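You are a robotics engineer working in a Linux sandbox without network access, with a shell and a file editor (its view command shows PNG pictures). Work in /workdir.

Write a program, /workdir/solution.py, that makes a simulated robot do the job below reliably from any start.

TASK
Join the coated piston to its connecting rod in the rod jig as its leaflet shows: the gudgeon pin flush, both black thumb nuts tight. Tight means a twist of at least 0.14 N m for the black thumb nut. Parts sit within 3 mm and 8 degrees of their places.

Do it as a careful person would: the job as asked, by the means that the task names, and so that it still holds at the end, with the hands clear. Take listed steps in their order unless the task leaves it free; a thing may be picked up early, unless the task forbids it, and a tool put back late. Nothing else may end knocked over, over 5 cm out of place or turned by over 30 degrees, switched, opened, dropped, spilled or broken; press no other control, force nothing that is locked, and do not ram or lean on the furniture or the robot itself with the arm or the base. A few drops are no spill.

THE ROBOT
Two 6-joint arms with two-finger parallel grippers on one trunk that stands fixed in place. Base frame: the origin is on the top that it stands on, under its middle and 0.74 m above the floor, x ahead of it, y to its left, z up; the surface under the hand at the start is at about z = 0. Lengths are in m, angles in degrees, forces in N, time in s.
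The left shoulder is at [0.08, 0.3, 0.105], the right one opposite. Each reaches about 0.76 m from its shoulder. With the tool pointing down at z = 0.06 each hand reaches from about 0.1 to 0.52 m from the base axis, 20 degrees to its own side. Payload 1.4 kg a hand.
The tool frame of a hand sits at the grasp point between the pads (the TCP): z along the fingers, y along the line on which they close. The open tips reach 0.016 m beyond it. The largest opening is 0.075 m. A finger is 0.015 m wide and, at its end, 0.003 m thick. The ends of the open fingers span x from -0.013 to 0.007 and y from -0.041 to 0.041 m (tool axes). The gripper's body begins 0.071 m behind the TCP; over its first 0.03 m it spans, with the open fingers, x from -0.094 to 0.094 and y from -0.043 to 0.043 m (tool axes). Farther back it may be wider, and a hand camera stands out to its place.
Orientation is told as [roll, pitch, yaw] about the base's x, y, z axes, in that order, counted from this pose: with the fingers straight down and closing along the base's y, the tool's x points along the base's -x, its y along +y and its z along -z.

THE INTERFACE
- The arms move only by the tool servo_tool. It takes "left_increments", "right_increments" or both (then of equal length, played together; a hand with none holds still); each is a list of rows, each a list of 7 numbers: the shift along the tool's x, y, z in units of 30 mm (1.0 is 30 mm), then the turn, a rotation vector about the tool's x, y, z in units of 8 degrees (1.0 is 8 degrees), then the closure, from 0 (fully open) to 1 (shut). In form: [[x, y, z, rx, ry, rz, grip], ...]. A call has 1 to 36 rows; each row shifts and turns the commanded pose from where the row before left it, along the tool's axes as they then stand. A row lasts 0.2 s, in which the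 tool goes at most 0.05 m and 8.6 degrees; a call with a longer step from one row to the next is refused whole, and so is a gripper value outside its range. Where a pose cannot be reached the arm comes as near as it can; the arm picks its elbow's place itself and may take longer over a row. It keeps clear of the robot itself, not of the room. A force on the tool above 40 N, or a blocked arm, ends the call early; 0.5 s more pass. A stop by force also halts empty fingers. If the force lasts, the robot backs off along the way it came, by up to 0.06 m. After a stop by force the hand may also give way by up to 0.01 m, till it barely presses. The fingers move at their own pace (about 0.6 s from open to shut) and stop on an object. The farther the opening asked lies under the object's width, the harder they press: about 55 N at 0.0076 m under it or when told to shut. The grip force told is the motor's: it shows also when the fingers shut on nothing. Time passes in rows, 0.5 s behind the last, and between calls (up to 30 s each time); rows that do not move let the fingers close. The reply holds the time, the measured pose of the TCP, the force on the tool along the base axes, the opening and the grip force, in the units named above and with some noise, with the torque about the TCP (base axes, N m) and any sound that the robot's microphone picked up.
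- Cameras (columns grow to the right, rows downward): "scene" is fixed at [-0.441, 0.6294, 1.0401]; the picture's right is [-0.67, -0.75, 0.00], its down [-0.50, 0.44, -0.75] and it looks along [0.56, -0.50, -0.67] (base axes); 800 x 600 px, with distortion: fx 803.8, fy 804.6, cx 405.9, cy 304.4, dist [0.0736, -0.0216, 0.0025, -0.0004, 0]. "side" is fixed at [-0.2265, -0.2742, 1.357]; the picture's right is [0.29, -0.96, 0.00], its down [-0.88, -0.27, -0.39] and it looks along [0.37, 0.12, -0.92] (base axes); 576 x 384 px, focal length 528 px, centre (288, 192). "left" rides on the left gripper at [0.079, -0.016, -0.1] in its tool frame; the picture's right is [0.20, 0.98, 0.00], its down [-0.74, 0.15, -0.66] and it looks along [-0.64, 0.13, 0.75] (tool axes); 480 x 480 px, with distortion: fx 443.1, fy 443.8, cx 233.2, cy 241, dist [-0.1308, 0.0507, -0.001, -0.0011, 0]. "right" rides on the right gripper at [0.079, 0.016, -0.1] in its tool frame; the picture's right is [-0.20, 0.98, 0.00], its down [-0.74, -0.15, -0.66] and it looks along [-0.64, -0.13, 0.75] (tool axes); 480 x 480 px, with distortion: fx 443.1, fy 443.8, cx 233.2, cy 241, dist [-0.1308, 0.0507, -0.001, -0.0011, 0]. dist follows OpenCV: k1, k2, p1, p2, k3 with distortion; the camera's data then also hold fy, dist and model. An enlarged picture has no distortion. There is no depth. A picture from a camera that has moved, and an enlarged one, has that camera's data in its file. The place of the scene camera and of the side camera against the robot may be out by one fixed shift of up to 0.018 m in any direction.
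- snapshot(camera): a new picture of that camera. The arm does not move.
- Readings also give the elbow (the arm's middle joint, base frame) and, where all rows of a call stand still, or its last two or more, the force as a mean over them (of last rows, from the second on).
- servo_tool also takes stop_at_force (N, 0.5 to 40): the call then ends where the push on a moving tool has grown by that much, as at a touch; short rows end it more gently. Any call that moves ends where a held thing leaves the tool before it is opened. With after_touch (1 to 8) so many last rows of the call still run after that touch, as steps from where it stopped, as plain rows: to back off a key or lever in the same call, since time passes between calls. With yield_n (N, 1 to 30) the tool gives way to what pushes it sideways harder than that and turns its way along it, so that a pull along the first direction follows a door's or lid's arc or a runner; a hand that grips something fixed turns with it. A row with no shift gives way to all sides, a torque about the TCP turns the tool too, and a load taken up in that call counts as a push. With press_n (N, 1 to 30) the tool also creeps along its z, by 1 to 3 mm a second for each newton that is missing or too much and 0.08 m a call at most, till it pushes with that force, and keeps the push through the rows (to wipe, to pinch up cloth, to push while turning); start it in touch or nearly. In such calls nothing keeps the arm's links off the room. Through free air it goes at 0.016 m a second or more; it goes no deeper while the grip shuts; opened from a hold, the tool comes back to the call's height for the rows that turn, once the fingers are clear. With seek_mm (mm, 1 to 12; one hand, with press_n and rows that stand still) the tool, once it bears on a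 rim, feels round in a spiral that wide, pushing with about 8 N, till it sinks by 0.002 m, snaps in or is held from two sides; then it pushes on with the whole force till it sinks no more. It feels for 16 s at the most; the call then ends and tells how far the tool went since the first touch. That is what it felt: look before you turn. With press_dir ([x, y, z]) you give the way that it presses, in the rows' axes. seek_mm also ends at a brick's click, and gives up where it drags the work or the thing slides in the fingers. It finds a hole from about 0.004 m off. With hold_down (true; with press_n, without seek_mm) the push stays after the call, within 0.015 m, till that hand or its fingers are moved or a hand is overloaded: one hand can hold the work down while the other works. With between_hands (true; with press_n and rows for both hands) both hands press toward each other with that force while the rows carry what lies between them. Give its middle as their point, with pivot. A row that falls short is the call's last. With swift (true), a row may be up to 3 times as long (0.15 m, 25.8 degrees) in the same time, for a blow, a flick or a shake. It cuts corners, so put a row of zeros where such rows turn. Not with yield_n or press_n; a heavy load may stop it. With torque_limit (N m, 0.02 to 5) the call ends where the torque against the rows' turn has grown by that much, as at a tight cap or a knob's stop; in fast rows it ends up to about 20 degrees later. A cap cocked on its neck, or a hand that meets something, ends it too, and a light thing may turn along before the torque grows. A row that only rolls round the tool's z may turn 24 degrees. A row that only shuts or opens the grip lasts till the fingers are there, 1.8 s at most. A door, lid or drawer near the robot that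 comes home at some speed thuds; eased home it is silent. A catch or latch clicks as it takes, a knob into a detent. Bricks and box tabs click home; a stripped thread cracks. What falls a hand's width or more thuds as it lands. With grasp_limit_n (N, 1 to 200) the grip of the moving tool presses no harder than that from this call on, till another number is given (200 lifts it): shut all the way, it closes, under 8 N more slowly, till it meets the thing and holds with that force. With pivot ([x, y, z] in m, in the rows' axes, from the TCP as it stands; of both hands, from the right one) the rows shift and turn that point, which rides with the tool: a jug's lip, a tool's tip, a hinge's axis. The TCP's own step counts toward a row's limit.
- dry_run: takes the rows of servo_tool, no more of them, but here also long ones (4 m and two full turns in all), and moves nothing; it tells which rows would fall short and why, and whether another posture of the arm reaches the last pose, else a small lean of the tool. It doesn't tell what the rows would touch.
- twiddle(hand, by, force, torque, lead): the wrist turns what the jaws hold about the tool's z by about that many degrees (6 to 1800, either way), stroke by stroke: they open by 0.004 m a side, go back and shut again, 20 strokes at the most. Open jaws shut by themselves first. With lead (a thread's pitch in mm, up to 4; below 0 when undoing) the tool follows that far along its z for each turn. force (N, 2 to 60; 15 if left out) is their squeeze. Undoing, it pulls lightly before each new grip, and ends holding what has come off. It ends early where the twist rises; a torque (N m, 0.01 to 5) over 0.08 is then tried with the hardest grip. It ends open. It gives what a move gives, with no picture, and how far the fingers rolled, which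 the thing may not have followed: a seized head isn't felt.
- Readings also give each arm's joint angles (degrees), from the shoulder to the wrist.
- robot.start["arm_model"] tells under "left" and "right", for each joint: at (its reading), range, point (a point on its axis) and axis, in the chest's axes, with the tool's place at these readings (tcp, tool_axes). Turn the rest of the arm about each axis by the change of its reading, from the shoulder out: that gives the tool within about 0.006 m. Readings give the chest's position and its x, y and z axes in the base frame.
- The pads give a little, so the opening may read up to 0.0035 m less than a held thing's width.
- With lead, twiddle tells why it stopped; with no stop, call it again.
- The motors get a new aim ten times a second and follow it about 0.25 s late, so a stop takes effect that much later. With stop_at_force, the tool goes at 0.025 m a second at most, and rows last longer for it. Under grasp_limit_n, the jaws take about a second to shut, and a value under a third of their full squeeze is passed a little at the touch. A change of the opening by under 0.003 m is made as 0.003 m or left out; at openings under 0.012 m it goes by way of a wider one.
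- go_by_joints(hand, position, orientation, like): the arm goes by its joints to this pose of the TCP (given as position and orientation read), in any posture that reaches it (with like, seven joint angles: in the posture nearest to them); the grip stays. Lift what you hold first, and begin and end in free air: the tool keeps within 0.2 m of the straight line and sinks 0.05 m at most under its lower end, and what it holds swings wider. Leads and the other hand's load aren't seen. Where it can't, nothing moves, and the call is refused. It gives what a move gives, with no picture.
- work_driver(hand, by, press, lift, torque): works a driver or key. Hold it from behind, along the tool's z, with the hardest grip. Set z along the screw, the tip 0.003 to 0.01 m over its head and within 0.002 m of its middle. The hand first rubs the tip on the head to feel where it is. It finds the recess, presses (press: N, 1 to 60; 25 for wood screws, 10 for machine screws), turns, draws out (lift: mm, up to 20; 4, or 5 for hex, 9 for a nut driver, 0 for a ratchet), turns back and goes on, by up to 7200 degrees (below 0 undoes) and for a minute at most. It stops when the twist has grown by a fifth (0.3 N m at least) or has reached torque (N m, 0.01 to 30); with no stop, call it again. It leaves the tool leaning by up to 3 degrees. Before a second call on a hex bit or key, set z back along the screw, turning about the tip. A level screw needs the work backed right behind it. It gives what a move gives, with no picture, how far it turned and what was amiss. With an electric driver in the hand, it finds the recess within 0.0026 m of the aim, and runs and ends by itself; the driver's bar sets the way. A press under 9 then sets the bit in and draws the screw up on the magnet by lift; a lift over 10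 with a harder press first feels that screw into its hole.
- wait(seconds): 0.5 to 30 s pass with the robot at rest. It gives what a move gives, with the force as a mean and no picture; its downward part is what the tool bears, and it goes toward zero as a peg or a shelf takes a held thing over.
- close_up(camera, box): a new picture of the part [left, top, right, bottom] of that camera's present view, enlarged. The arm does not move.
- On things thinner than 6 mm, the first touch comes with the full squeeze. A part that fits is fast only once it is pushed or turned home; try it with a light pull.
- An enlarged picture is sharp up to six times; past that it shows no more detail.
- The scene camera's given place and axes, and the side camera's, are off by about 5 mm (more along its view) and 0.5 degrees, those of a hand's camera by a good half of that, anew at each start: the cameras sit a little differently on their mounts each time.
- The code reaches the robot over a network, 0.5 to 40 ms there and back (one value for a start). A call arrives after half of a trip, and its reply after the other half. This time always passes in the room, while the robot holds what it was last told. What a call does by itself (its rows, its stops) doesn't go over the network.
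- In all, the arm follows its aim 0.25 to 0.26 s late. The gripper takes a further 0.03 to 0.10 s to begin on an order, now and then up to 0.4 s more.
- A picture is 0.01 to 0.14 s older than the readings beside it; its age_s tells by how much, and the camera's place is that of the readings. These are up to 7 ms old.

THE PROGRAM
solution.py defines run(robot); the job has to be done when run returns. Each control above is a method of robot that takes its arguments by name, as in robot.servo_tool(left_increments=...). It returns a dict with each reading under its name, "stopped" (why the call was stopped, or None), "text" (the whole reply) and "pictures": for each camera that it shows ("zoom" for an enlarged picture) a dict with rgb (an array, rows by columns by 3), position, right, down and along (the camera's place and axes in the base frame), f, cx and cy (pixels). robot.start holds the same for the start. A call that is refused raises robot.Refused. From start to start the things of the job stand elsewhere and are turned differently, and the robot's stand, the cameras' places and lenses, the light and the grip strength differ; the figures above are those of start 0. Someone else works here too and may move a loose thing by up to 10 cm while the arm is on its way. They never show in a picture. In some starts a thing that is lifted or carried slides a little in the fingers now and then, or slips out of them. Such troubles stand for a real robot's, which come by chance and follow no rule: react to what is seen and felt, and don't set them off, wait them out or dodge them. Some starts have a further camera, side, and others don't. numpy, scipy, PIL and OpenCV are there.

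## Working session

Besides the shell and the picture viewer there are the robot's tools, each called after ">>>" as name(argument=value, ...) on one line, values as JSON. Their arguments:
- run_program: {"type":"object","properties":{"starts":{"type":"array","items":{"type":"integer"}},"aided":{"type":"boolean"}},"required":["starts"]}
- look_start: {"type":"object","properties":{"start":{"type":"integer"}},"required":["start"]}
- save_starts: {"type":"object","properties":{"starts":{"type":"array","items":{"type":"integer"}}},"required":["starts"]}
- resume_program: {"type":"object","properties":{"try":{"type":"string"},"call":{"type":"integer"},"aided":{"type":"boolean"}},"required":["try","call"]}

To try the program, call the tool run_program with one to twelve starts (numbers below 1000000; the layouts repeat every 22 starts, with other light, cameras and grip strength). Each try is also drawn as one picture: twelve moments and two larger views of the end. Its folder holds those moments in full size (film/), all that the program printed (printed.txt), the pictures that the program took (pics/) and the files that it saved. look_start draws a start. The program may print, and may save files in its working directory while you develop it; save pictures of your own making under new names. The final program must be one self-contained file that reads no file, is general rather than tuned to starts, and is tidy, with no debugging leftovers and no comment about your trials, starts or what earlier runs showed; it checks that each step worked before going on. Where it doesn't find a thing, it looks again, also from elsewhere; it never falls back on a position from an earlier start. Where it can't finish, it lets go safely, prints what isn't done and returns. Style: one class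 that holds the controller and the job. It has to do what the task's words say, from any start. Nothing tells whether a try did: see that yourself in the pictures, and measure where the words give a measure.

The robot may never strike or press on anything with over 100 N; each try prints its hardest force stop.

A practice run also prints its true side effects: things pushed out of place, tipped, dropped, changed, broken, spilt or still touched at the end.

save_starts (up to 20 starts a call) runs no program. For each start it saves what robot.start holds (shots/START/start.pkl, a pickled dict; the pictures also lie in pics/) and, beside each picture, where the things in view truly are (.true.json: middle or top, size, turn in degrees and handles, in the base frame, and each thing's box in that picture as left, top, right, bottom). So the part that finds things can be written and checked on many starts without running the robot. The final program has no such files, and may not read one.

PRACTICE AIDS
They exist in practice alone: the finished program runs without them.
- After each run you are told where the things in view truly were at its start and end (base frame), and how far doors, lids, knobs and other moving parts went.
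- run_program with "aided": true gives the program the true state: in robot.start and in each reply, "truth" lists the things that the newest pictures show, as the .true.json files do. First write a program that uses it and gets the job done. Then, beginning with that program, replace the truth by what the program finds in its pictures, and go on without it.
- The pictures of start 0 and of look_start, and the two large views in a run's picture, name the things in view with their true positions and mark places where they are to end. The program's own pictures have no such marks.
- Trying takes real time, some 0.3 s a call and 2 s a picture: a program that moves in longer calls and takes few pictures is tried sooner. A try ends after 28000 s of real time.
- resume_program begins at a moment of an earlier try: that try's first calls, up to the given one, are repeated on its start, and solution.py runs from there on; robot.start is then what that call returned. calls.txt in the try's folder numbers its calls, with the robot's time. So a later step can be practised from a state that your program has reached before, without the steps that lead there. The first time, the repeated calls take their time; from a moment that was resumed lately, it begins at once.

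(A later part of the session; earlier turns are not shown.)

```bash
cd /workdir && wc -l src/*.py devtail.py && ls runs | tail -12
```

```text
   190 src/a_geom.py
   124 src/b_arm.py
    67 src/b_models.py
   194 src/b_things.py
   156 src/c_find.py
   209 src/c_vision.py
   264 src/f_move.py
   253 src/g_look.py
   106 src/h_parts.py
   370 src/i_hands.py
    98 devtail.py
  2031 total
018_start0
019_start0
020_start0
021_start0
022_start0
023_start0
024_start0
024_start1
024_start3
024_start4
024_start5
024_start6
```

```bash
cd /workdir && cat src/i_hands.py
```

```text
    # ------------------------------------------------------------ choosing a hold

    def ease(self, hand, tools):
        """How readily an arm takes some poses: far from its joints' ends and with the fingers pointing down."""
        margins = self.margin(hand, backward(self.arms[hand].base, tools))
        return np.where(margins > 2, 0.2 * np.minimum(margins, 15) - np.arccos(-tools[..., 2, 2].clip(-1, 1)), -np.inf)

    def rate(self, hand, tools, stop, opening, obstacles):
        """How well a hand gets to each of some poses at a stop and away, either backing off or by the stop's move."""
        ways = [tools] + [way for share in (1, 0.5, 0.2) for way in (frame(share * stop.move) @ tools, backed(tools, share * stop.back))]
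        ratings, room = self.ease(hand, np.array(ways)).min(0), np.full(len(tools), np.inf)
        for way in ways:
            left = np.isfinite(ratings) & (room > 2 * MM)
            if left.any():
                joints = backward(self.arms[hand].base, way[left])
                room[left] = np.minimum(room[left], self.clearance(hand, joints, obstacles, opening, close=True))
        return np.where(room > 2 * MM, ratings + np.minimum(0.65 * room / MM, 4), -np.inf)

    def best_hold(self, hand, part, holds, stops, obstacles, least):
        """Of some holds on a part, the best with which a hand gets to each stop and away again, or None.

        A stop is a pose of the part, the move that it leaves by, how far the empty hand backs off and the fingers' gap
        to it there. Each hold is first rated as if nothing were in the way, and checked only when that puts it ahead."""
        alike = KINDS[part.kind].alike
        tools = np.array([stop.pose @ alike @ holds.tools[:, None] for stop in stops])
        ratings, checked = self.ease(hand, tools) + 4, np.zeros(tools.shape[:3], bool)
        while True:
            totals = holds.merits + ratings.max(2).sum(0)
            best = np.argmax(totals)
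            if totals[best] <= least:
                return None
            turns = ratings[:, best].argmax(1)
            pending = [k for k, turn in enumerate(turns) if not checked[k, best, turn]]
            if not pending:
                return Record(hand=hand, part=part, stops=stops, rating=totals[best], width=holds.widths[best],
                              tools=alike[turns] @ holds.tools[best])
            k = pending[-1]
            hopes = holds.merits[:, None] + ratings[k] + np.delete(ratings, k, axis=0).max(2).sum(0)[:, None]
            hopes[checked[k]] = -np.inf
            batch = np.argsort(-hopes, axis=None)[:100]
            batch = np.unravel_index(batch[hopes.flat[batch] > least - 1e-9], hopes.shape)
            opening = holds.widths[batch[0]].max() + 2 * stops[k].gap
            ratings[k][batch], checked[k][batch] = self.rate(hand, tools[k][batch], stops[k], opening, obstacles), True

    def surroundings(self, part):
        """For each hand, what it has to keep from while it handles a part and the other one is parked."""
        return {hand: self.obstacles(hand, 7 * MM, part, arm_bodies(other, self.arms[other].base, PARKED, WIDEST))
                for hand, other in OTHER.items()}

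    def choose(self, part, holds, courses, surroundings):
        """The best hand and hold for a part, on the best of some courses of stops, or None."""
        best = None
        for hand, stops in product(HANDS, courses):
            best = self.best_hold(hand, part, holds, stops, surroundings[hand], best.rating if best else 0) or best
        return best

    def seat(self, step, gap=0.0, mate=None):
        """Where a step's part has to go, or a gap short of that, going by where one of its mates is."""
        mate = self.placed[mate or step.gates[-1].mate]
        axes = mate.pose @ inverse(mate.place)
        if mate.kind not in ('piston', 'rod'):
            axes = frame(mate.pose[:3, 3] - carry(self.jig.pose, mate.place[:3, 3])) @ self.jig.pose
        return axes @ frame(step.way * gap) @ step.place

    def table_stop(self, pose):
        return Record(pose=pose, move=EZ * LIFT, back=BACK_OFF, gap=PICK_GAP)

    def jig_stop(self, step, gap):
        pose = self.seat(step, gap)
        return Record(pose=pose, move=self.seat(step, step.run)[:3, 3] - pose[:3, 3], back=step.back, gap=RELEASE_GAP, step=step)

    def plan(self, part, pose, ways, surroundings):
        """The best hand, hold and way to take a part from a pose to its place, or None."""
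        holds = grasps(part.kind)
        if part.kind == 'nut':
            square = (holds.tools[:, 2, 2] < -0.98) & (np.abs(np.linalg.inv(holds.tools)[:, 0] @ [0, 0, 14 * MM, 1]) < MM)
            holds = Record(tools=holds.tools[square], widths=holds.widths[square],
                           merits=holds.merits[square] - 25 * np.abs(holds.tools[square, 0, 2]))
        return self.choose(part, holds, [[self.table_stop(pose), self.jig_stop(step, step.drop)] for step in ways], surroundings)

    def free_poses(self, part, rests):
        """Poses in which a part could lie on a free spot of the table, the roomier and more central ones rather first."""
        cells = self.table_cells()
        bodies = [*self.room.values(), *self.trunk(), *self.things(part)]
        room = distance_field(body_points(bodies, 4 * MM), 0.1)(cells + 5 * MM * EZ) - part.shape.radius
        merits = np.minimum(room, 0.04) - 0.2 * np.linalg.norm(cells - [0.26, -0.04, 0], axis=1)
        while (room > 0.012).any():
            spot = cells[np.argmax(np.where(room > 0.012, merits + self.rng.normal(0, 0.015, len(cells)), -np.inf))]
            yield on_table(part.shape, turned(EZ, self.rng.uniform(0, 360)) @ rests[self.rng.integers(len(rests))], spot)

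    def plan_relay(self, part, ways):
        """A plan to put a part down where it can be taken to its place from; failing that, in another turn; or None."""
        kind, surroundings, options = KINDS[part.kind], self.surroundings(part), []
        for k, pose in enumerate(islice(self.free_poses(part, kind.rests + kind.rare), 120)):
            onward = self.plan(part, pose, ways, surroundings)
            if onward or (k > 80 and angle_between(pose[2, :3], part.pose[2, :3]) > 45):
                leg = self.choose(part, grasps(part.kind), [[self.table_stop(part.pose), self.table_stop(pose)]], surroundings)
                options += [(leg.rating + (2 * onward.rating if onward else 0), k, leg)] if leg else []
            if len(options) > 4:
                break
        return max(options)[2] if options else None

    # ------------------------------------------------------------ taking a part and putting it down

    def go(self, hand, tool):
        joints = backward(self.arms[hand].base, tool)
        if self.margin(hand, joints) < -1 or not self.travel(hand, joints):
            raise Trouble('the %s hand found no way' % hand)

    def look_at(self, camera, part, others=()):
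        middle = carry(part.pose, part.shape.middle)
        return self.look(camera, [*others, part], middle, 2 * part.shape.radius + 0.05)[-1]

    def pick(self, plan):
        """Takes a part as planned, watching it on the way in, and lifts it."""
        hand, part, grasp, arm = plan.hand, plan.part, plan.tools[0], self.arms[plan.hand]
        self.park(OTHER[hand])
        self.set_grip(hand, plan.width + 2 * PICK_GAP)
        self.go(hand, backed(part.pose @ grasp, BACK_OFF))
        self.unsettle(part, [2, 2, 0], [0, 0, 3])
        for length in (BACK_OFF, 18 * MM, 0):
            goal = backed(part.pose @ grasp, length)
            if length < BACK_OFF:
                self.shift(hand, backed(goal, 3 * MM * (length == 0)))
                self.settle(hand, goal, goal[:3, 3], spread(1.0 if length == 0 else 2.0, 1.2), length > 0)
            if not self.look_at(hand, part) and length:
                raise Trouble('the %s is not where it was' % part.kind)
        self.settle(hand, part.pose @ grasp, self.tool(hand)[:3, 3], spread(0.7, 0.8), False)
        self.set_grip(hand, 0, grasp_limit_n=KINDS[part.kind].squeeze)
        hold = inverse(self.tool(hand)) @ part.pose
        pinched = carry(hold, grasp[:3, 3])
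        upright = rotation(np.cross(hold[:3, :3] @ grasp[:3, 1], EY))
        hold = frame(pinched * [1, 0, 1], upright) @ frame(-pinched) @ hold
        arm.load, arm.hold, arm.width = part, hold @ grasp @ inverse(plan.tools[1]), plan.width
        self.note(self.readings)
        self.unsettle(part, [1.5, 0.7, 1.5], [1.5, 3, 1.5], self.tool(hand)[:3, :3], anew=True)
        self.check_grip(hand)
        self.shift(hand, frame(plan.stops[0].move) @ self.tool(hand))
        self.check_grip(hand)
        self.look_at(hand, part)

    def check_grip(self, hand):
        arm = self.arms[hand]
        if not -4.5 * MM < arm.opening - arm.width < 3 * MM:
            raise Trouble('the %s is not in the hand' % arm.load.kind)

    def carry_to(self, hand, pose):
        """Takes the held part through the air to a pose; it may slide in the fingers on the way."""
        arm = self.arms[hand]
        self.go(hand, pose @ inverse(arm.hold))
        self.check_grip(hand)
        self.unsettle(arm.load, [1, 0.2, 1], [0.5, 2, 0.5], self.tool(hand)[:3, :3])
        self.look_at(hand, arm.load)

    def release(self, hand, back=BACK_OFF):
        """Lets go of the load and backs off."""
        arm, part = self.arms[hand], self.arms[hand].load
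        self.set_grip(hand, arm.width + 2 * RELEASE_GAP)
        arm.load = None
        self.unsettle(part, [1, 1, 2], 2, anew=True)
        self.shift(hand, backed(self.tool(hand), back), 3 * MM, False)

    def put_down(self, hand, pose):
        arm, part = self.arms[hand], self.arms[hand].load
        self.carry_to(hand, frame(EZ * LIFT) @ pose)
        for height in (12 * MM, 4 * MM):
            self.shift(hand, frame(EZ * height) @ pose @ inverse(arm.hold))
        self.settle(hand, pose @ inverse(arm.hold), pose[:3, 3], spread((3, 3, 0.8), 1.5), False, 8)
        self.release(hand)
        self.unsettle(part, [4, 4, 0], [0, 0, 5])
        if not self.look_at(hand, part):
            raise Trouble('the %s did not stay where it was put' % part.kind)

    # ------------------------------------------------------------ bringing a part to its place

    def aim(self, hand, step, gap, mate=None):
        """The tool's pose that has the held part a gap short of its place."""
        return self.seat(step, gap, mate) @ inverse(self.arms[hand].hold)

    def gap(self, part, step, gate):
        """How far a part is short of its place."""
        seat = self.seat(step, 0, gate.mate)
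        return (carry(part.pose, gate.point) - carry(seat, gate.point)) @ seat[:3, :3] @ step.place[:3, :3].T @ step.way

    def post_watcher(self, hand, tools, part, pose, gate):
        """Brings the other hand's camera to where it adds most to what is known of how a part stands to a gate.

        The part will be at a pose then and the hand at the first of some poses, all of which the camera keeps clear of."""
        arm, other = self.arms[hand], OTHER[hand]
        worker = [arm_bodies(hand, arm.base, joints, arm.opening) for joints in backward(arm.base, np.array([*tools, self.tool(hand)]))
                  if np.isfinite(joints).all()]
        shown, mates = (part.shape, pose), [(each.shape, each.pose) for each in self.placed.values()]
        middle, point, scales = carry(pose, part.shape.middle), carry(pose, gate.point), self.scales(gate.fit)
        effects = self.thing_effects(part, point) - self.thing_effects(self.placed[gate.mate], point)
        known = np.linalg.inv(effects @ self.doubt @ effects.T + np.diag(0.2 * gate.fit ** 2))

        def cost(joints):
            view = imagined_view((forward(self.arms[other].base, joints) @ self.arms[other].mount)[:3, 3], middle,
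                                 2 * part.shape.radius + 0.05)
            left = blur(view, [shown], worker[0] + mates, point) + blur(view, mates, worker[0] + [shown], point)
            return np.trace(scales @ np.linalg.inv(known + np.linalg.inv(left)) @ scales.T)

        options = self.viewpoints(other, middle, (0.19, 0.3), (0, 55), 8000, sum(worker, [shown]))[:120]
        return any(self.travel(other, joints) for joints in sorted(options, key=cost)[:4])

    def watch_gate(self, hand, step, gate):
        final = self.aim(hand, step, step.drop)
        tools = [self.aim(hand, step, gate.contact + HOVER), final, backed(final, step.back)]
        self.post_watcher(hand, tools, self.arms[hand].load, self.seat(step, gate.contact + HOVER), gate)
        self.follow(hand, False)

    def watch(self, part, cameras):
        """Sights a part and those that are in place with some cameras; tells whether any of them found it."""
        others = [each for each in self.placed.values() if each is not self.jig and each is not part]
        return any([self.look_at(camera, part, others) for camera in cameras])

    def jostle_mates(self, kept=0.95):
        for mate in self.placed.values():
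            if mate is not self.jig:
                self.jostle(mate, kept)

    def follow(self, hand, touching):
        """Sights the held part and its mates again; where they may have touched, all of them may have moved."""
        part = self.arms[hand].load
        self.unsettle(part, np.array([0.1, 0.03, 0.1]) * (1 + 2 * touching), 0.15 + 0.3 * touching, self.tool(hand)[:3, :3])
        if touching:
            self.jostle_mates()
        self.check_grip(hand)
        if not self.watch(part, [hand, OTHER[hand]]):
            raise Trouble('the %s was lost from sight' % part.kind)

    def steer(self, hand, step, gate, gap, nudge=np.zeros(3)):
        """The tool's goal for a gap, nudged aside by some tolerances, and where the gate's point is now."""
        aside = self.jig.pose[:3, :3] @ (nudge * gate.fit[:3] * (step.way == 0))
        return frame(aside) @ self.aim(hand, step, gap, gate.mate), carry(self.arms[hand].load.pose, gate.point)

    def line_up(self, hand, step, gate, level, free, slack=1.0, nudge=np.zeros(3)):
        """Brings the held part to a level, its gap short of its place; tells whether the cameras then show it there."""
        arm, stalled = self.arms[hand], 0
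        loose = np.maximum(gate.fit, spread(1.2, 1.2)) if free else 2 * gate.fit
        for _ in range(20):
            gap, breaks = self.gap(arm.load, step, gate), arm.breaks.copy()
            if np.linalg.norm(self.error(hand, *self.steer(hand, step, gate, level, nudge), slack * gate.fit)) < 1.4:
                return True
            if free and np.linalg.norm(self.error(hand, *self.steer(hand, step, gate, gap), loose)) > 2.5 and gap > level + 3 * MM:
                self.settle(hand, *self.steer(hand, step, gate, gap), loose)
            elif free and gap > level + 6 * MM:
                self.shift(hand, self.aim(hand, step, max(gap - 0.03, level + 0.3 * (gap - level)), gate.mate), 3 * MM)
            else:
                goal = max(level, gap - 4 * MM)
                tolerance = slack * gate.fit if goal == level else loose
                if not self.settle(hand, *self.steer(hand, step, gate, goal, nudge), tolerance, free, 16 if free else 8):
                    arm.breaks = breaks
                    stalled += gap > level + 2 * MM and self.gap(arm.load, step, gate) > gap - MM
            self.follow(hand, not free)
            if stalled > 2:
                break
        return False

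    def thread(self, hand, step, gate, free):
        """Lines the held part up at a gate and leads it through; where it lands on the rim, tries again a little aside."""
        arm, nudges = self.arms[hand], list(NUDGES)
        for _ in range(12):
            self.line_up(hand, step, gate, gate.contact + HOVER, free, nudge=nudges[0])
            if self.gap(arm.load, step, gate) > gate.contact + 3 * HOVER:
                break
            breaks = arm.breaks.copy()
            self.settle(hand, *self.steer(hand, step, gate, gate.contact - 2 * ENTERED, nudges[0]), 1.4 * gate.fit, False, 6)
            arm.breaks = breaks
            self.follow(hand, True)
            gap = self.gap(arm.load, step, gate)
            if gap < gate.contact - ENTERED:
                return
            if np.linalg.norm(self.error(hand, *self.steer(hand, step, gate, gap, nudges[0]), gate.fit)) < 1.5:
                nudges.append(nudges.pop(0))
        raise Trouble('the %s did not go in' % step.name)

    def approach(self, hand, step, gate, free):
        """Brings the held part near a gate, and sights it there from two sides."""
        self.watch_gate(hand, step, gate)
        if self.gap(self.arms[hand].load, step, gate) > gate.contact + 4 * HOVER:
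            self.line_up(hand, step, gate, gate.contact + 3 * HOVER, free, 2.5)
        self.watch_gate(hand, step, gate)

    def set_in(self, hand, step):
        """Leads the held part through its gates and lets it go."""
        part = self.arms[hand].load
        for gate in step.gates:
            self.approach(hand, step, gate, gate is step.gates[0])
            self.thread(hand, step, gate, gate is step.gates[0])
        if not self.line_up(hand, step, gate, step.drop, False, 2):
            raise Trouble('the %s did not go home' % step.name)
        self.release(hand, step.back)
        self.jostle_mates(0.8)
        if step.way[2]:
            part.pose = frame(-EZ * self.gap(part, step, gate)) @ part.pose

    def confirm(self, part, step):
        """Checks that a part sits in its place."""
        seen = self.watch(part, HANDS)
        off = gap_at(part.pose[:3, 3], part.pose, self.seat(step)) / np.maximum(spread(2, 4), step.gates[-1].fit)
        if not seen or np.abs(off).max() > 1:
            raise Trouble('the %s does not sit right' % step.name)
        part.place, self.placed[step.name] = step.place, part
        self.jostle(part, 0)
        self.watch(part, HANDS)

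    # ------------------------------------------------------------ the pin

    def push_home(self, part, ways):
        """Pushes the pin in with shut fingers, from whichever side it stands out, till it is flush."""
        beyond = 0
        for _ in range(6):
            seen = self.watch(part, HANDS)
            gap, step = max(((self.gap(part, step, PUSH_GATE), step) for step in ways), key=lambda each: each[0])
            if seen and gap < FLUSH:
                return
            stop = self.jig_stop(step, 3 * MM)
            stop.move, stop.back, stop.gap = stop.move * (gap + 0.012) / step.run, 0, 0
            plan = self.choose(part, pushes(), [[stop]], self.surroundings(part))
            if not plan:
                break
            hand, tools = plan.hand, [self.seat(step, level) @ plan.tools[0] for level in (0, gap + 0.012)]
            self.park(OTHER[hand])
            self.set_grip(hand, 0, grasp_limit_n=15)
            self.go(hand, tools[1])
            self.post_watcher(hand, tools, part, self.seat(step, 2 * MM), PUSH_GATE)
            levels = [gap + 0.01, *np.linspace(gap + 3 * MM, 2 * MM, int(gap / (4 * MM)) + 2), -beyond]
            for level in levels:
                self.watch(self.placed['piston'], HANDS)
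                goal = self.seat(step, level) @ plan.tools[0]
                self.settle(hand, goal, self.seat(step, level)[:3, 3], PUSH_GATE.fit * (1 if level <= 0 else 1.5), level > gap + 5 * MM, 10)
                part.pose = self.seat(step, min(gap, level + beyond))
                self.jostle_mates()
            self.shift(hand, tools[1], 3 * MM, False)
            self.unsettle(part, [0.5, 1.5, 0.5], 1, self.jig.pose[:3, :3], anew=True)
        raise Trouble('the pin could not be pushed flush')

    # ------------------------------------------------------------ the steps

    def loose(self, kind):
        return [part for part in self.parts if part.kind == kind and part.place is None]

    def fetch(self, ways):
        """Takes a part for a step in a hold that it can be set in with, by way of the table where it has to."""
        for _ in range(4):
            parts = [part for part in self.loose(ways[0].kind) if part.pose is not None]
            plans = list(filter(None, [self.plan(part, part.pose, ways, self.surroundings(part)) for part in parts]))
            direct, plans = bool(plans), plans or list(filter(None, [self.plan_relay(part, ways) for part in parts]))
            if not plans:
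                break
            plan = max(plans, key=lambda each: each.rating)
            self.pick(plan)
            if direct:
                return plan
            self.put_down(plan.hand, plan.stops[1].pose)
        raise Trouble('no way was found to take the %s' % ways[0].name)

    def do(self, ways):
        plan = self.fetch(ways)
        hand, part, step = plan.hand, plan.part, plan.stops[1].step
        self.carry_to(hand, self.seat(step, step.run))
        if part.kind == 'nut':
            self.screw_on(hand, step)
        else:
            self.set_in(hand, step)
        if part.kind == 'pin':
            self.push_home(part, ways)
        self.confirm(part, step)
```

```bash
cd /workdir && cat src/f_move.py && cat devtail.py dev5.py
```

```text
# ---------------------------------------------------------------- the job

class Trouble(Exception):
    """A step did not work."""


class PistonJob:
    def __init__(self, robot):
        self.robot = robot
        self.rng = np.random.default_rng(0)
        self.doubt = np.zeros((0, 0))
        self.arms = {hand: Record(slot=self.allot(ARM_DOUBT), errors=np.zeros(21), base=ARM_BASE[hand], command=None,
                                  grip=0.0, load=None, hold=None, sag=np.zeros(6), sides=np.zeros(6),
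                                  breaks=np.array([BREAKS, BREAKS]))
                     for hand in HANDS}
        self.jig, *self.parts = (Record(slot=self.allot([0] * 6), kind=kind, shape=shape, pose=None, place=None)
                                 for kind, shape in [('jig', JIG)] + [(kind, SHAPES[kind]) for kind in PARTS])
        self.jig.place = np.eye(4)
        for thing in [self.jig, *self.parts]:
            thing.biases = {hand: Record(slot=self.allot([1] * 6), value=np.zeros(6), sight=EZ, count=1) for hand in HANDS}
        self.placed = {'jig': self.jig}
        self.room, self.wood, self.lenses = {}, {}, {}
        self.note(robot.start)
        for hand, arm in self.arms.items():
            arm.sighted = arm.read
            arm.given_mount = arm.mount = self.find_mount(hand)

    # ------------------------------------------------------------ readings and rows

    def note(self, reply):
        self.readings = reply
        for hand, arm in self.arms.items():
            arm.read = read_joints(reply, hand)
            arm.opening = reply[hand + '_grip_width']
            if arm.load:
                arm.load.pose = self.tool(hand) @ arm.hold
        return reply

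    def joints(self, hand):
        return self.arms[hand].read + self.offsets(hand)

    def offsets(self, hand):
        arm = self.arms[hand]
        return arm.errors[OFFSETS] + arm.errors[PLAY] - BACKLASH * arm.sides

    def margin(self, hand, joints):
        return joint_margin(joints - self.offsets(hand))

    def tool(self, hand):
        return forward(self.arms[hand].base, self.joints(hand))

    def anchor(self, hand):
        """Makes sure that the commanded pose, from which rows count, is known."""
        arm = self.arms[hand]
        if arm.command is None:
            aim = np.clip(arm.read, JOINT_LOW, JOINT_HIGH)
            tool = forward(ARM_BASE[hand], aim)
            orientation = Rotation.from_matrix(tool[:3, :3] @ DOWN).as_euler('xyz', degrees=True)
            self.note(self.robot.go_by_joints(hand=hand, position=tool[:3, 3].tolist(), orientation=orientation.tolist(),
                                              like=list(self.readings[hand + '_joint angles'])))
            arm.command = aim

    def rows(self, hand, start, aims):
        tools = forward(ARM_BASE[hand], np.array([start, *aims]))
        steps = inverse(tools[:-1]) @ tools[1:]
        return [[*(step[:3, 3] / 0.03).tolist(), *(rotation_vector(step) / DEG / 8).tolist(), self.arms[hand].grip]
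                for step in steps]

    def play(self, hand, aims, **options):
        """Sends the arm through joint aims, given as readings; tells whether it ran them all."""
        arm = self.arms[hand]
        self.anchor(hand)
        path = [arm.command]
        for aim in np.clip(aims, JOINT_LOW, JOINT_HIGH):
            step = np.abs(self.rows(hand, path[-1], [aim])[0][:6])
            count = int(max(np.linalg.norm(step[:3]) / 1.5, np.linalg.norm(step[3:]))) + 1
            path += list(np.linspace(path[-1], aim, count + 1)[1:])
        for first in range(1, len(path), 36):
            aims = path[first:first + 36]
            reply = self.note(self.robot.servo_tool(**{hand + '_increments': self.rows(hand, arm.command, aims)}, **options))
            arm.command = aims[-1]
            if reply['stopped'] or any('out of reach' in key for key in reply):
                print('The %s arm was stopped: %s' % (hand, reply['stopped'] or 'out of reach'))
                arm.command = None
                return False
        return True

    def sag(self, hand, joints):
        """How much an arm's aims have to lie beyond where it is to rest: what its load needs and what has been learnt."""
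        arm = self.arms[hand]
        if not arm.load:
            return arm.sag
        middle = carry(forward(arm.base, joints) @ arm.hold, arm.load.shape.middle)
        return arm.sag + KINDS[arm.load.kind].weight * joint_effects(arm.base, joints, middle)[2] / STIFFNESS

    def glide(self, hand, path, free=True):
        """Follows a row of joint angles, leading each joint by its friction; in free air it learns how they sag."""
        arm, aims = self.arms[hand], []
        last = self.joints(hand)
        for joints in path:
            moving = np.abs(joints - last) > 0.08 * DEG
            arm.sides, last = np.where(moving, np.sign(joints - last), arm.sides), np.where(moving, joints, last)
            trailing = np.abs(path[-1] - last) > 0.08 * DEG
            rest = joints - self.offsets(hand) + self.sag(hand, joints)
            aims.append(rest + arm.sides * np.where(moving | trailing, LAG, PRELOAD))
        goal = path[-1] - self.offsets(hand)
        if not self.play(hand, [*aims, aims[-1], aims[-1], rest + arm.sides * PRELOAD]):
            return False
        arm.sag = np.clip(arm.sag + 0.4 * free * moving * np.clip(goal - arm.read, -DEG, DEG), -MOST_SAG, MOST_SAG)
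        return True

    def pulse(self, hand, wanted):
        """Breaks some joints loose for one small step, and learns from it how large a pulse that takes."""
        arm = self.arms[hand]
        self.anchor(hand)
        before, sign, which = arm.read, np.sign(wanted), ((wanted < 0).astype(int), np.arange(6))
        rest = np.where(BREAKS, before + self.sag(hand, self.joints(hand)), arm.command)
        done = self.play(hand, [rest + sign * arm.breaks[which] + wanted / PULSE_GAIN, rest + wanted / 2])
        moved = sign * (arm.read - before)
        least = np.where(moved < 0.04 * DEG, 0.1, -0.15) * BREAKS
        change = np.clip(0.5 * (np.abs(wanted) - moved) / PULSE_GAIN, least, 0.3 * BREAKS)
        arm.breaks[which] = np.clip(arm.breaks[which] + change * np.abs(sign), 0, 2.5 * BREAKS)
        return done

    def error(self, hand, goal, point, tolerance):
        """How far a point of the tool is from where a pose has it, in tolerances along and about the jig's axes."""
        return self.scales(tolerance) @ gap_at(point, self.tool(hand), goal)

    def scales(self, tolerance):
        return block_diag(*[self.jig.pose[:3, :3].T] * 2) / tolerance[:, None]

    def settle(self, hand, goal, point, tolerance, free=True, tries=20):
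        """Brings the tool to a pose by pulses; tells whether it got there. It gives up where longer steps fall short."""
        held_up = 0
        for _ in range(tries):
            gap, start = self.error(hand, goal, point, tolerance), self.joints(hand)
            if np.linalg.norm(gap) < 1 or held_up > 2 * free:
                break
            wanted = steadiest_move(self.scales(tolerance) @ joint_effects(self.arms[hand].base, start, point), gap)
            if np.abs(wanted).max() > DEG or np.abs(wanted[BREAKS == 0]).max() > 0.15 * DEG:
                wanted *= np.abs(wanted) > BREAKS / 3
                held_up += 3 * (not self.glide(hand, [start + wanted], free))
                held_up += np.abs(start + wanted - self.joints(hand)).max() > 0.8 * DEG
            else:
                held_up += 3 * (not self.pulse(hand, wanted * (BREAKS > 0)))
        return np.linalg.norm(self.error(hand, goal, point, tolerance)) < 1

    def straight(self, hand, goal, length):
        """Tool poses on the straight line to a goal, about a length apart."""
        start = self.tool(hand)
        twist = pose_twist(inverse(start) @ goal)
        count = int(np.linalg.norm(twist * FINE_WEIGHTS) / length) + 1
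        return np.array([start @ twist_pose(twist * k / count) for k in range(1, count + 1)])

    def shift(self, hand, goal, length=4 * MM, free=True):
        """Glides on a straight line to a pose of the tool, about a length a row."""
        path = backward(self.arms[hand].base, self.straight(hand, goal, length))
        return (self.margin(hand, path) > -3).all() and self.glide(hand, path, free)

    def set_grip(self, hand, opening, **options):
        arm = self.arms[hand]
        self.anchor(hand)
        arm.grip = float(np.clip(1 - opening / WIDEST, 0, 1))
        self.play(hand, [arm.command] * 3, **options)

    # ------------------------------------------------------------ keeping clear

    def bodies(self, hand):
        arm = self.arms[hand]
        return arm_bodies(hand, arm.base, self.joints(hand), arm.opening)

    def trunk(self):
        shift = np.mean([arm.errors[SHIFT] for arm in self.arms.values()], axis=0)
        return [(MAST, frame(shift))] + [(BASE_PLATE, arm.base) for arm in self.arms.values()]

    def things(self, *without):
        """The jig and the parts, as far as they have been found, as bodies."""
        return [(thing.shape, thing.pose) for thing in [self.jig, *self.parts]
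                if thing.pose is not None and not any(thing is other for other in without)]

    def obstacles(self, hand, limit=0.03, without=None, others=None):
        """The distance field of what a hand has to keep from; others stand for the other arm."""
        near = [*self.room.values(), *self.trunk(), *self.things(self.arms[hand].load, without)]
        far = self.bodies(OTHER[hand]) if others is None else others
        return distance_field(np.r_[body_points(near, 2 * MM), body_points(far, 10 * MM)], limit)

    def clearance(self, hand, joints, obstacles, opening, close=False):
        """For each set of joint angles, how far the arm keeps from obstacles, the table and itself.

        Close to the work, the fingers are taken more exactly and may come nearer to the table, and the load is left out."""
        arm = self.arms[hand]
        frames = link_frames(arm.base, np.nan_to_num(joints))
        bodies = hand_bodies(np.eye(4), opening) + [(CAMERA_BODY[hand], np.eye(4))]
        bodies += [(arm.load.shape, arm.hold)] if arm.load and not close else []
        hand_points = body_points(bodies, (14 - 5 * close) * MM)
        if close:
            tips = body_points(bodies[:2], 3 * MM)
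            hand_points = np.r_[hand_points, tips[tips[:, 2] > -5 * MM]]
        points = np.concatenate([carry(frames[-1], hand_points)] + [carry(frames[k], LINK_POINTS[k]) for k in LINK_POINTS], axis=1)
        room = [obstacles(points).min(1), points[..., 2].min(1) + close * 2.5 * MM,
                np.linalg.norm(frames[4][:, :2, 3] - arm.base[:2, 3], axis=1) - 0.07]
        for link, length, radius in ((0, 0.14, 0.06), (1, 0.29, 0.055)):
            local = carry(inverse(frames[link]) @ frames[-1], body_points(bodies, 0.03))
            local[..., 2] -= np.clip(local[..., 2], 0, length)
            room.append(np.linalg.norm(local, axis=2).min(1) - radius)
        return np.min(room, axis=0)

    def route(self, hand, goal, margin):
        """A clear way through the air to some joint angles, as joint angles in short steps, or None."""
        start, opening, obstacles = self.joints(hand), self.arms[hand].opening, self.obstacles(hand)
        ends = np.array([start, goal])
        tight = 0.8 * self.clearance(hand, ends, obstacles, opening) - MM

        def clear(joints):
            away = np.abs((joints[:, None] - ends) * LEVERS).sum(2)
            needed = np.minimum((tight + 0.1 * away).min(1), margin)
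            return (self.clearance(hand, joints, obstacles, opening) >= needed)

        nodes, refused = ends, []
        for spread in (0, 8, 15, 25, 40):
            shares = self.rng.choice([0, 0, 0.25, 0.5, 0.75, 1, 1], (4 * spread, 1))
            lifts = self.rng.uniform(0, 1, (4 * spread, 6)) * [0, -1.5, -1, 1, 0, 0]
            new = start + shares * (goal - start) + spread * DEG * (lifts + self.rng.normal(0, 0.5, lifts.shape))
            new = new[self.margin(hand, new) > 2]
            nodes = np.r_[nodes, new[clear(new)]] if len(new) else nodes
            lengths = np.linalg.norm((nodes[:, None] - nodes) * LEVERS, axis=2) + 0.01
            for _ in range(60):
                for a, b in refused:
                    lengths[a, b] = lengths[b, a] = 0
                before = dijkstra(lengths, indices=1, return_predecessors=True)[1]
                if before[0] < 0:
                    break
                legs, a = {}, 0
                while a != 1:
                    legs[a, before[a]] = joint_steps(nodes[a], nodes[before[a]], 0.02)
                    a = before[a]
                blocked = [leg for leg, steps in legs.items() if not clear(steps).all()]
                if not blocked:
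                    return np.concatenate([joint_steps(nodes[a], nodes[b], 0.06) for a, b in legs])
                refused += blocked
        return None

    def travel(self, hand, goal):
        if np.abs(goal - self.joints(hand)).max() < 1.5 * DEG:
            return True
        for margin in (0.025, 0.025, 0.015, 0.008):
            path = self.route(hand, goal, margin)
            if path is not None and self.glide(hand, path):
                return True
        return False

    def viewpoints(self, hand, point, distances, elevations, count=1500, others=None):
        """Joint angles from which the hand's camera has a point in clear view, above the fingers."""
        arm = self.arms[hand]
        angles = np.c_[self.rng.uniform(-180, 180, count), 90 - self.rng.uniform(*elevations, count),
                       self.rng.uniform(-180, 180, count)]
        cameras = np.tile(np.eye(4), (count, 1, 1))
        cameras[:, :3, :3] = Rotation.from_euler('ZYZ', angles, degrees=True).as_matrix() @ DOWN
        cameras[:, :3, 3] = point - cameras[:, :3, 2] * self.rng.uniform(*distances, (count, 1))
        joints = backward(arm.base, cameras @ turned(EX, -11) @ inverse(arm.mount))
        joints = joints[self.margin(hand, joints) > 5]
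        return joints[self.clearance(hand, joints, self.obstacles(hand, others=others), arm.opening) > 0.025]
import pickle,time,os,sys,traceback,io,glob,json
np.set_printoptions(precision=2,suppress=True,linewidth=180)
ALLMESH=[MAST,PALM,FINGERS[-1],FINGERS[1],*LINKS,*CAMERA_BODY.values(),JIG,*SHAPES.values(),POSTS,BASE_PLATE,LEAFLET,TRAY,FURNITURE,LEAFLET_ZONE,WORK_AREA]
MESHID={id(m):i for i,m in enumerate(ALLMESH)}
class PK(pickle.Pickler):
    def persistent_id(s,o): return MESHID.get(id(o))
class UK(pickle.Unpickler):
    def persistent_load(s,i): return ALLMESH[i]
class Proxy:
    def __init__(s,r,n=0): s.r=r; s.n=n; s.start=r.start; s.Refused=r.Refused; s.log=[]
    def __getattr__(s,k):
        f=getattr(s.r,k)
        def g(*a,**kw):
            s.n+=1; return f(*a,**kw)
        return g
LOG=None
def log(*a):
    global LOG
    if LOG is None: LOG=open('log.txt','w',buffering=1)
    print(*a,file=LOG)
def fmt(t): return '['+' '.join('%5.2f'%x for x in t[:3]*1e3)+' |'+' '.join('%5.2f'%x for x in t[3:]/DEG)+']'
class Dev(PistonJob):
    npic=0; step=None; gate=None; pulses=[]; keep=True
    def picture(s,camera,around=None,size=None):
        s.flush(); v=super().picture(camera,around,size); Dev.npic+=1; v.n=Dev.npic; s.last=v; v.drawn=[]; return v
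    def flush(s):
        v=getattr(s,'last',None)
        if v is None or not Dev.keep: return
        d=dict(png=cv2.imencode('.jpg',v.rgb,[1,97])[1],**{k:getattr(v,k) for k in('focal','centre','size','pose','camera','screens','drawn','n')},things=s.things() if s.jig.pose is not None else [])
        os.makedirs('v',exist_ok=True); PK(open('v/%03d.pkl'%v.n,'wb')).dump(d); s.last=None
    def sight(s,view,thing,*a):
        before=inverse(view.pose)@thing.pose; LAST.clear(); r=super().sight(view,thing,*a)
        if r is not None:
            f=max(LAST,key=lambda f:f.score); view.drawn.append((thing.kind,r,f.score,thing.shape,inverse(view.pose)@thing.pose if r else inverse(view.pose)@f.move@thing.pose))
            s.marks=getattr(s,'marks','')+' %s%s %.0f/%d %.1f'%('' if r else '!',thing.kind[:3]+'*'*(len(LAST)>1),f.score*100,f.count,np.linalg.norm(f.twist*FINE_WEIGHTS)*1e3)
        return r
    def look_at(s,camera,part,others=()):
        s.marks=''; r=super().look_at(camera,part,others); t=''
        if s.step is not None and np.linalg.norm(part.pose[:3,3]-s.seat(s.step)[:3,3])<.12 and (part.pose[2,3]>.011):
            g=s.gate or s.step.gates[-1]; S=s.seat(s.step,0,g.mate); R=S[:3,:3]@s.step.place[:3,:3].T
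            t=-gap_at(carry(part.pose,g.point),part.pose,S); t=fmt(np.r_[R.T@(carry(part.pose,g.point)-carry(S,g.point)),R.T@t[3:]])
        log('  #%d %s'%(Dev.npic,camera[0]),t,s.marks); return r
    def settle(s,hand,goal,point,tol,*o):
        n=s.robot.n; a=gap_at(point,s.tool(hand),goal); r=super().settle(hand,goal,point,tol,*o)
        log('  settle',r,s.robot.n-n,'%.1f ->'%(np.linalg.norm(a*FINE_WEIGHTS)*1e3),fmt(gap_at(point,s.tool(hand),goal)),'F',s.readings[hand+'_force']); return r
    def play(s,hand,aims,**o):
        arm=s.arms[hand]; b=arm.read; c=arm.command; br=arm.breaks.copy(); r=super().play(hand,aims,**o)
        Dev.pulses.append((hand,b,c,np.array(aims[-4:]),len(aims),arm.read,br,s.readings[hand+'_joint angles'],arm.load and arm.load.kind,s.readings[hand+'_force'],s.readings[hand+'_moment'])); return r
    def set_grip(s,hand,o,**k):
        super().set_grip(hand,o,**k); log('  grip',hand,'%.1f -> %.1f'%(o*1e3,s.arms[hand].opening*1e3),s.readings[hand+'_grasp_force'])
    def pick(s,p):
        s.step=getattr(p.stops[1],'step',None); s.gate=s.step and s.step.gates[0]
        log('PICK',p.part.kind,s.step.name if s.step else 'RELAY',p.hand,'%.1f'%p.rating,'at',p.part.pose[:3,3]*1e3,'tilts',[int(angle_between((st.pose@g)[:3,2],-EZ)) for st,g in zip(p.stops,p.tools)],'tcp',p.tools[1][:3,3]*1e3,'z',p.tools[1][:3,2],'x',p.tools[1][:3,0],'way',s.step and s.step.way,'cpu %.0f'%time.process_time()); return super().pick(p)
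    def post_watcher(s,hand,tools,part,pose,gate):
        s.gate=gate; r=super().post_watcher(hand,tools,part,pose,gate); o=OTHER[hand]
        e=s.jig.pose[:3,:3].T@((s.tool(o)@s.arms[o].mount)[:3,3]-carry(pose,gate.point))
        log(' watcher',r,'az %.0f el %.0f d %.0f'%(np.degrees(np.arctan2(e[1],e[0])),np.degrees(np.arctan2(e[2],np.hypot(*e[:2]))),np.linalg.norm(e)*1e3)); return r
    def thread(s,hand,step,gate,free): log(' thread',gate.mate,gate.contact*1e3); r=super().thread(hand,step,gate,free); log(' through'); return r
    def screw_on(s,hand,step):
        gate=step.gates[0]; arm=s.arms[hand]; part=arm.load
        s.approach(hand,step,gate,True); s.line_up(hand,step,gate,gate.contact+HOVER,True)
        for k in range(3):
            s.settle(hand,*s.steer(hand,step,gate,s.gap(part,step,gate)-3.5*MM),1.4*gate.fit,False,6); s.follow(hand,True)
        log('joints',s.readings[hand+'_joint angles'])
        for k in range(8):
            g=s.gap(part,step,gate)
            r=s.note(s.robot.twiddle(hand=hand,by=[360,720,1800][min(k,2)],force=15,torque=0.2,lead=1.0)); arm.command=None; arm.grip=1-arm.opening/WIDEST
            if arm.load: arm.load=None; part.pose=s.seat(step,g)
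            log('TWIDDLE',r['text'].replace('\n',' | ')[:1500]); s.unsettle(part,[.5,.5,3],1,anew=True); s.jostle_mates(.8); s.watch(part,HANDS); s.watch(part,HANDS)
            if r['stopped'] and s.gap(part,step,gate)<1.5*MM: break
        s.set_grip(hand,.04); s.shift(hand,backed(s.tool(hand),step.back),3*MM,False)
    def save(s,name):
        s.flush(); d={k:v for k,v in vars(s).items() if k not in('robot','readings','last')}
        PK(open('ck_%s.pkl'%name.replace(' ','_'),'wb')).dump(dict(job=d,n=s.robot.n,npic=Dev.npic)); log('CHECKPOINT',name,'call',s.robot.n,'t',s.readings['time_s'],'cpu %.0f'%time.process_time())
    @classmethod
    def load(c,robot,path):
        d=UK(open(path,'rb')).load(); s=c.__new__(c); vars(s).update(d['job']); s.robot=Proxy(robot,d['n']); Dev.npic=d['npic']
        for a in s.arms.values():
            if not hasattr(a,'sag'): a.sag=np.zeros(6); a.sides=np.zeros(6); a.breaks=np.array([BREAKS,BREAKS])
        s.patch(); s.note(robot.start); return s
    def patch(s):
        s.step=s.gate=None
        if not hasattr(s.jig,'biases'):
            for t in [s.jig,*s.parts]: t.place=None; t.biases={h: Record(slot=s.allot([1]*6),value=np.zeros(6),sight=EZ,count=1) for h in HANDS}
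            for n,p in s.placed.items():
                if n!='jig': p.place=[x[0].place for x in STEPS if x[0].name==n][0]; s.jostle(p,0)
        for n,p in s.placed.items(): p.place=np.eye(4) if n=='jig' else [x[0].place for x in STEPS if x[0].name==n][0]
LAST=[]; _locate=locate
def locate(*a):
    r=_locate(*a); LAST.append(r); return r
def guarded(f):
    def run(robot):
        box=[]
        try: f(robot,box)
        except Exception: log(traceback.format_exc()); print(traceback.format_exc()[-600:])
        if box: box[0].flush()
        pickle.dump(Dev.pulses,open('pulses.pkl','wb')); print('cpu %.0f'%time.process_time())
    return run
@guarded
def run(robot,box):
    j=Dev(Proxy(robot)); box.append(j); j.survey(); log('missing',[p.kind for p in j.missing()],list(j.room)); j.save('survey')
    for st in STEPS:
        try: j.do(st)
        except Trouble as e:
            log('TROUBLE',e); print(st[0].name,e); j.save('fail')
            if st[0].kind!='pin' or any(a.load for a in j.arms.values()): return
        j.save(st[0].name)
```

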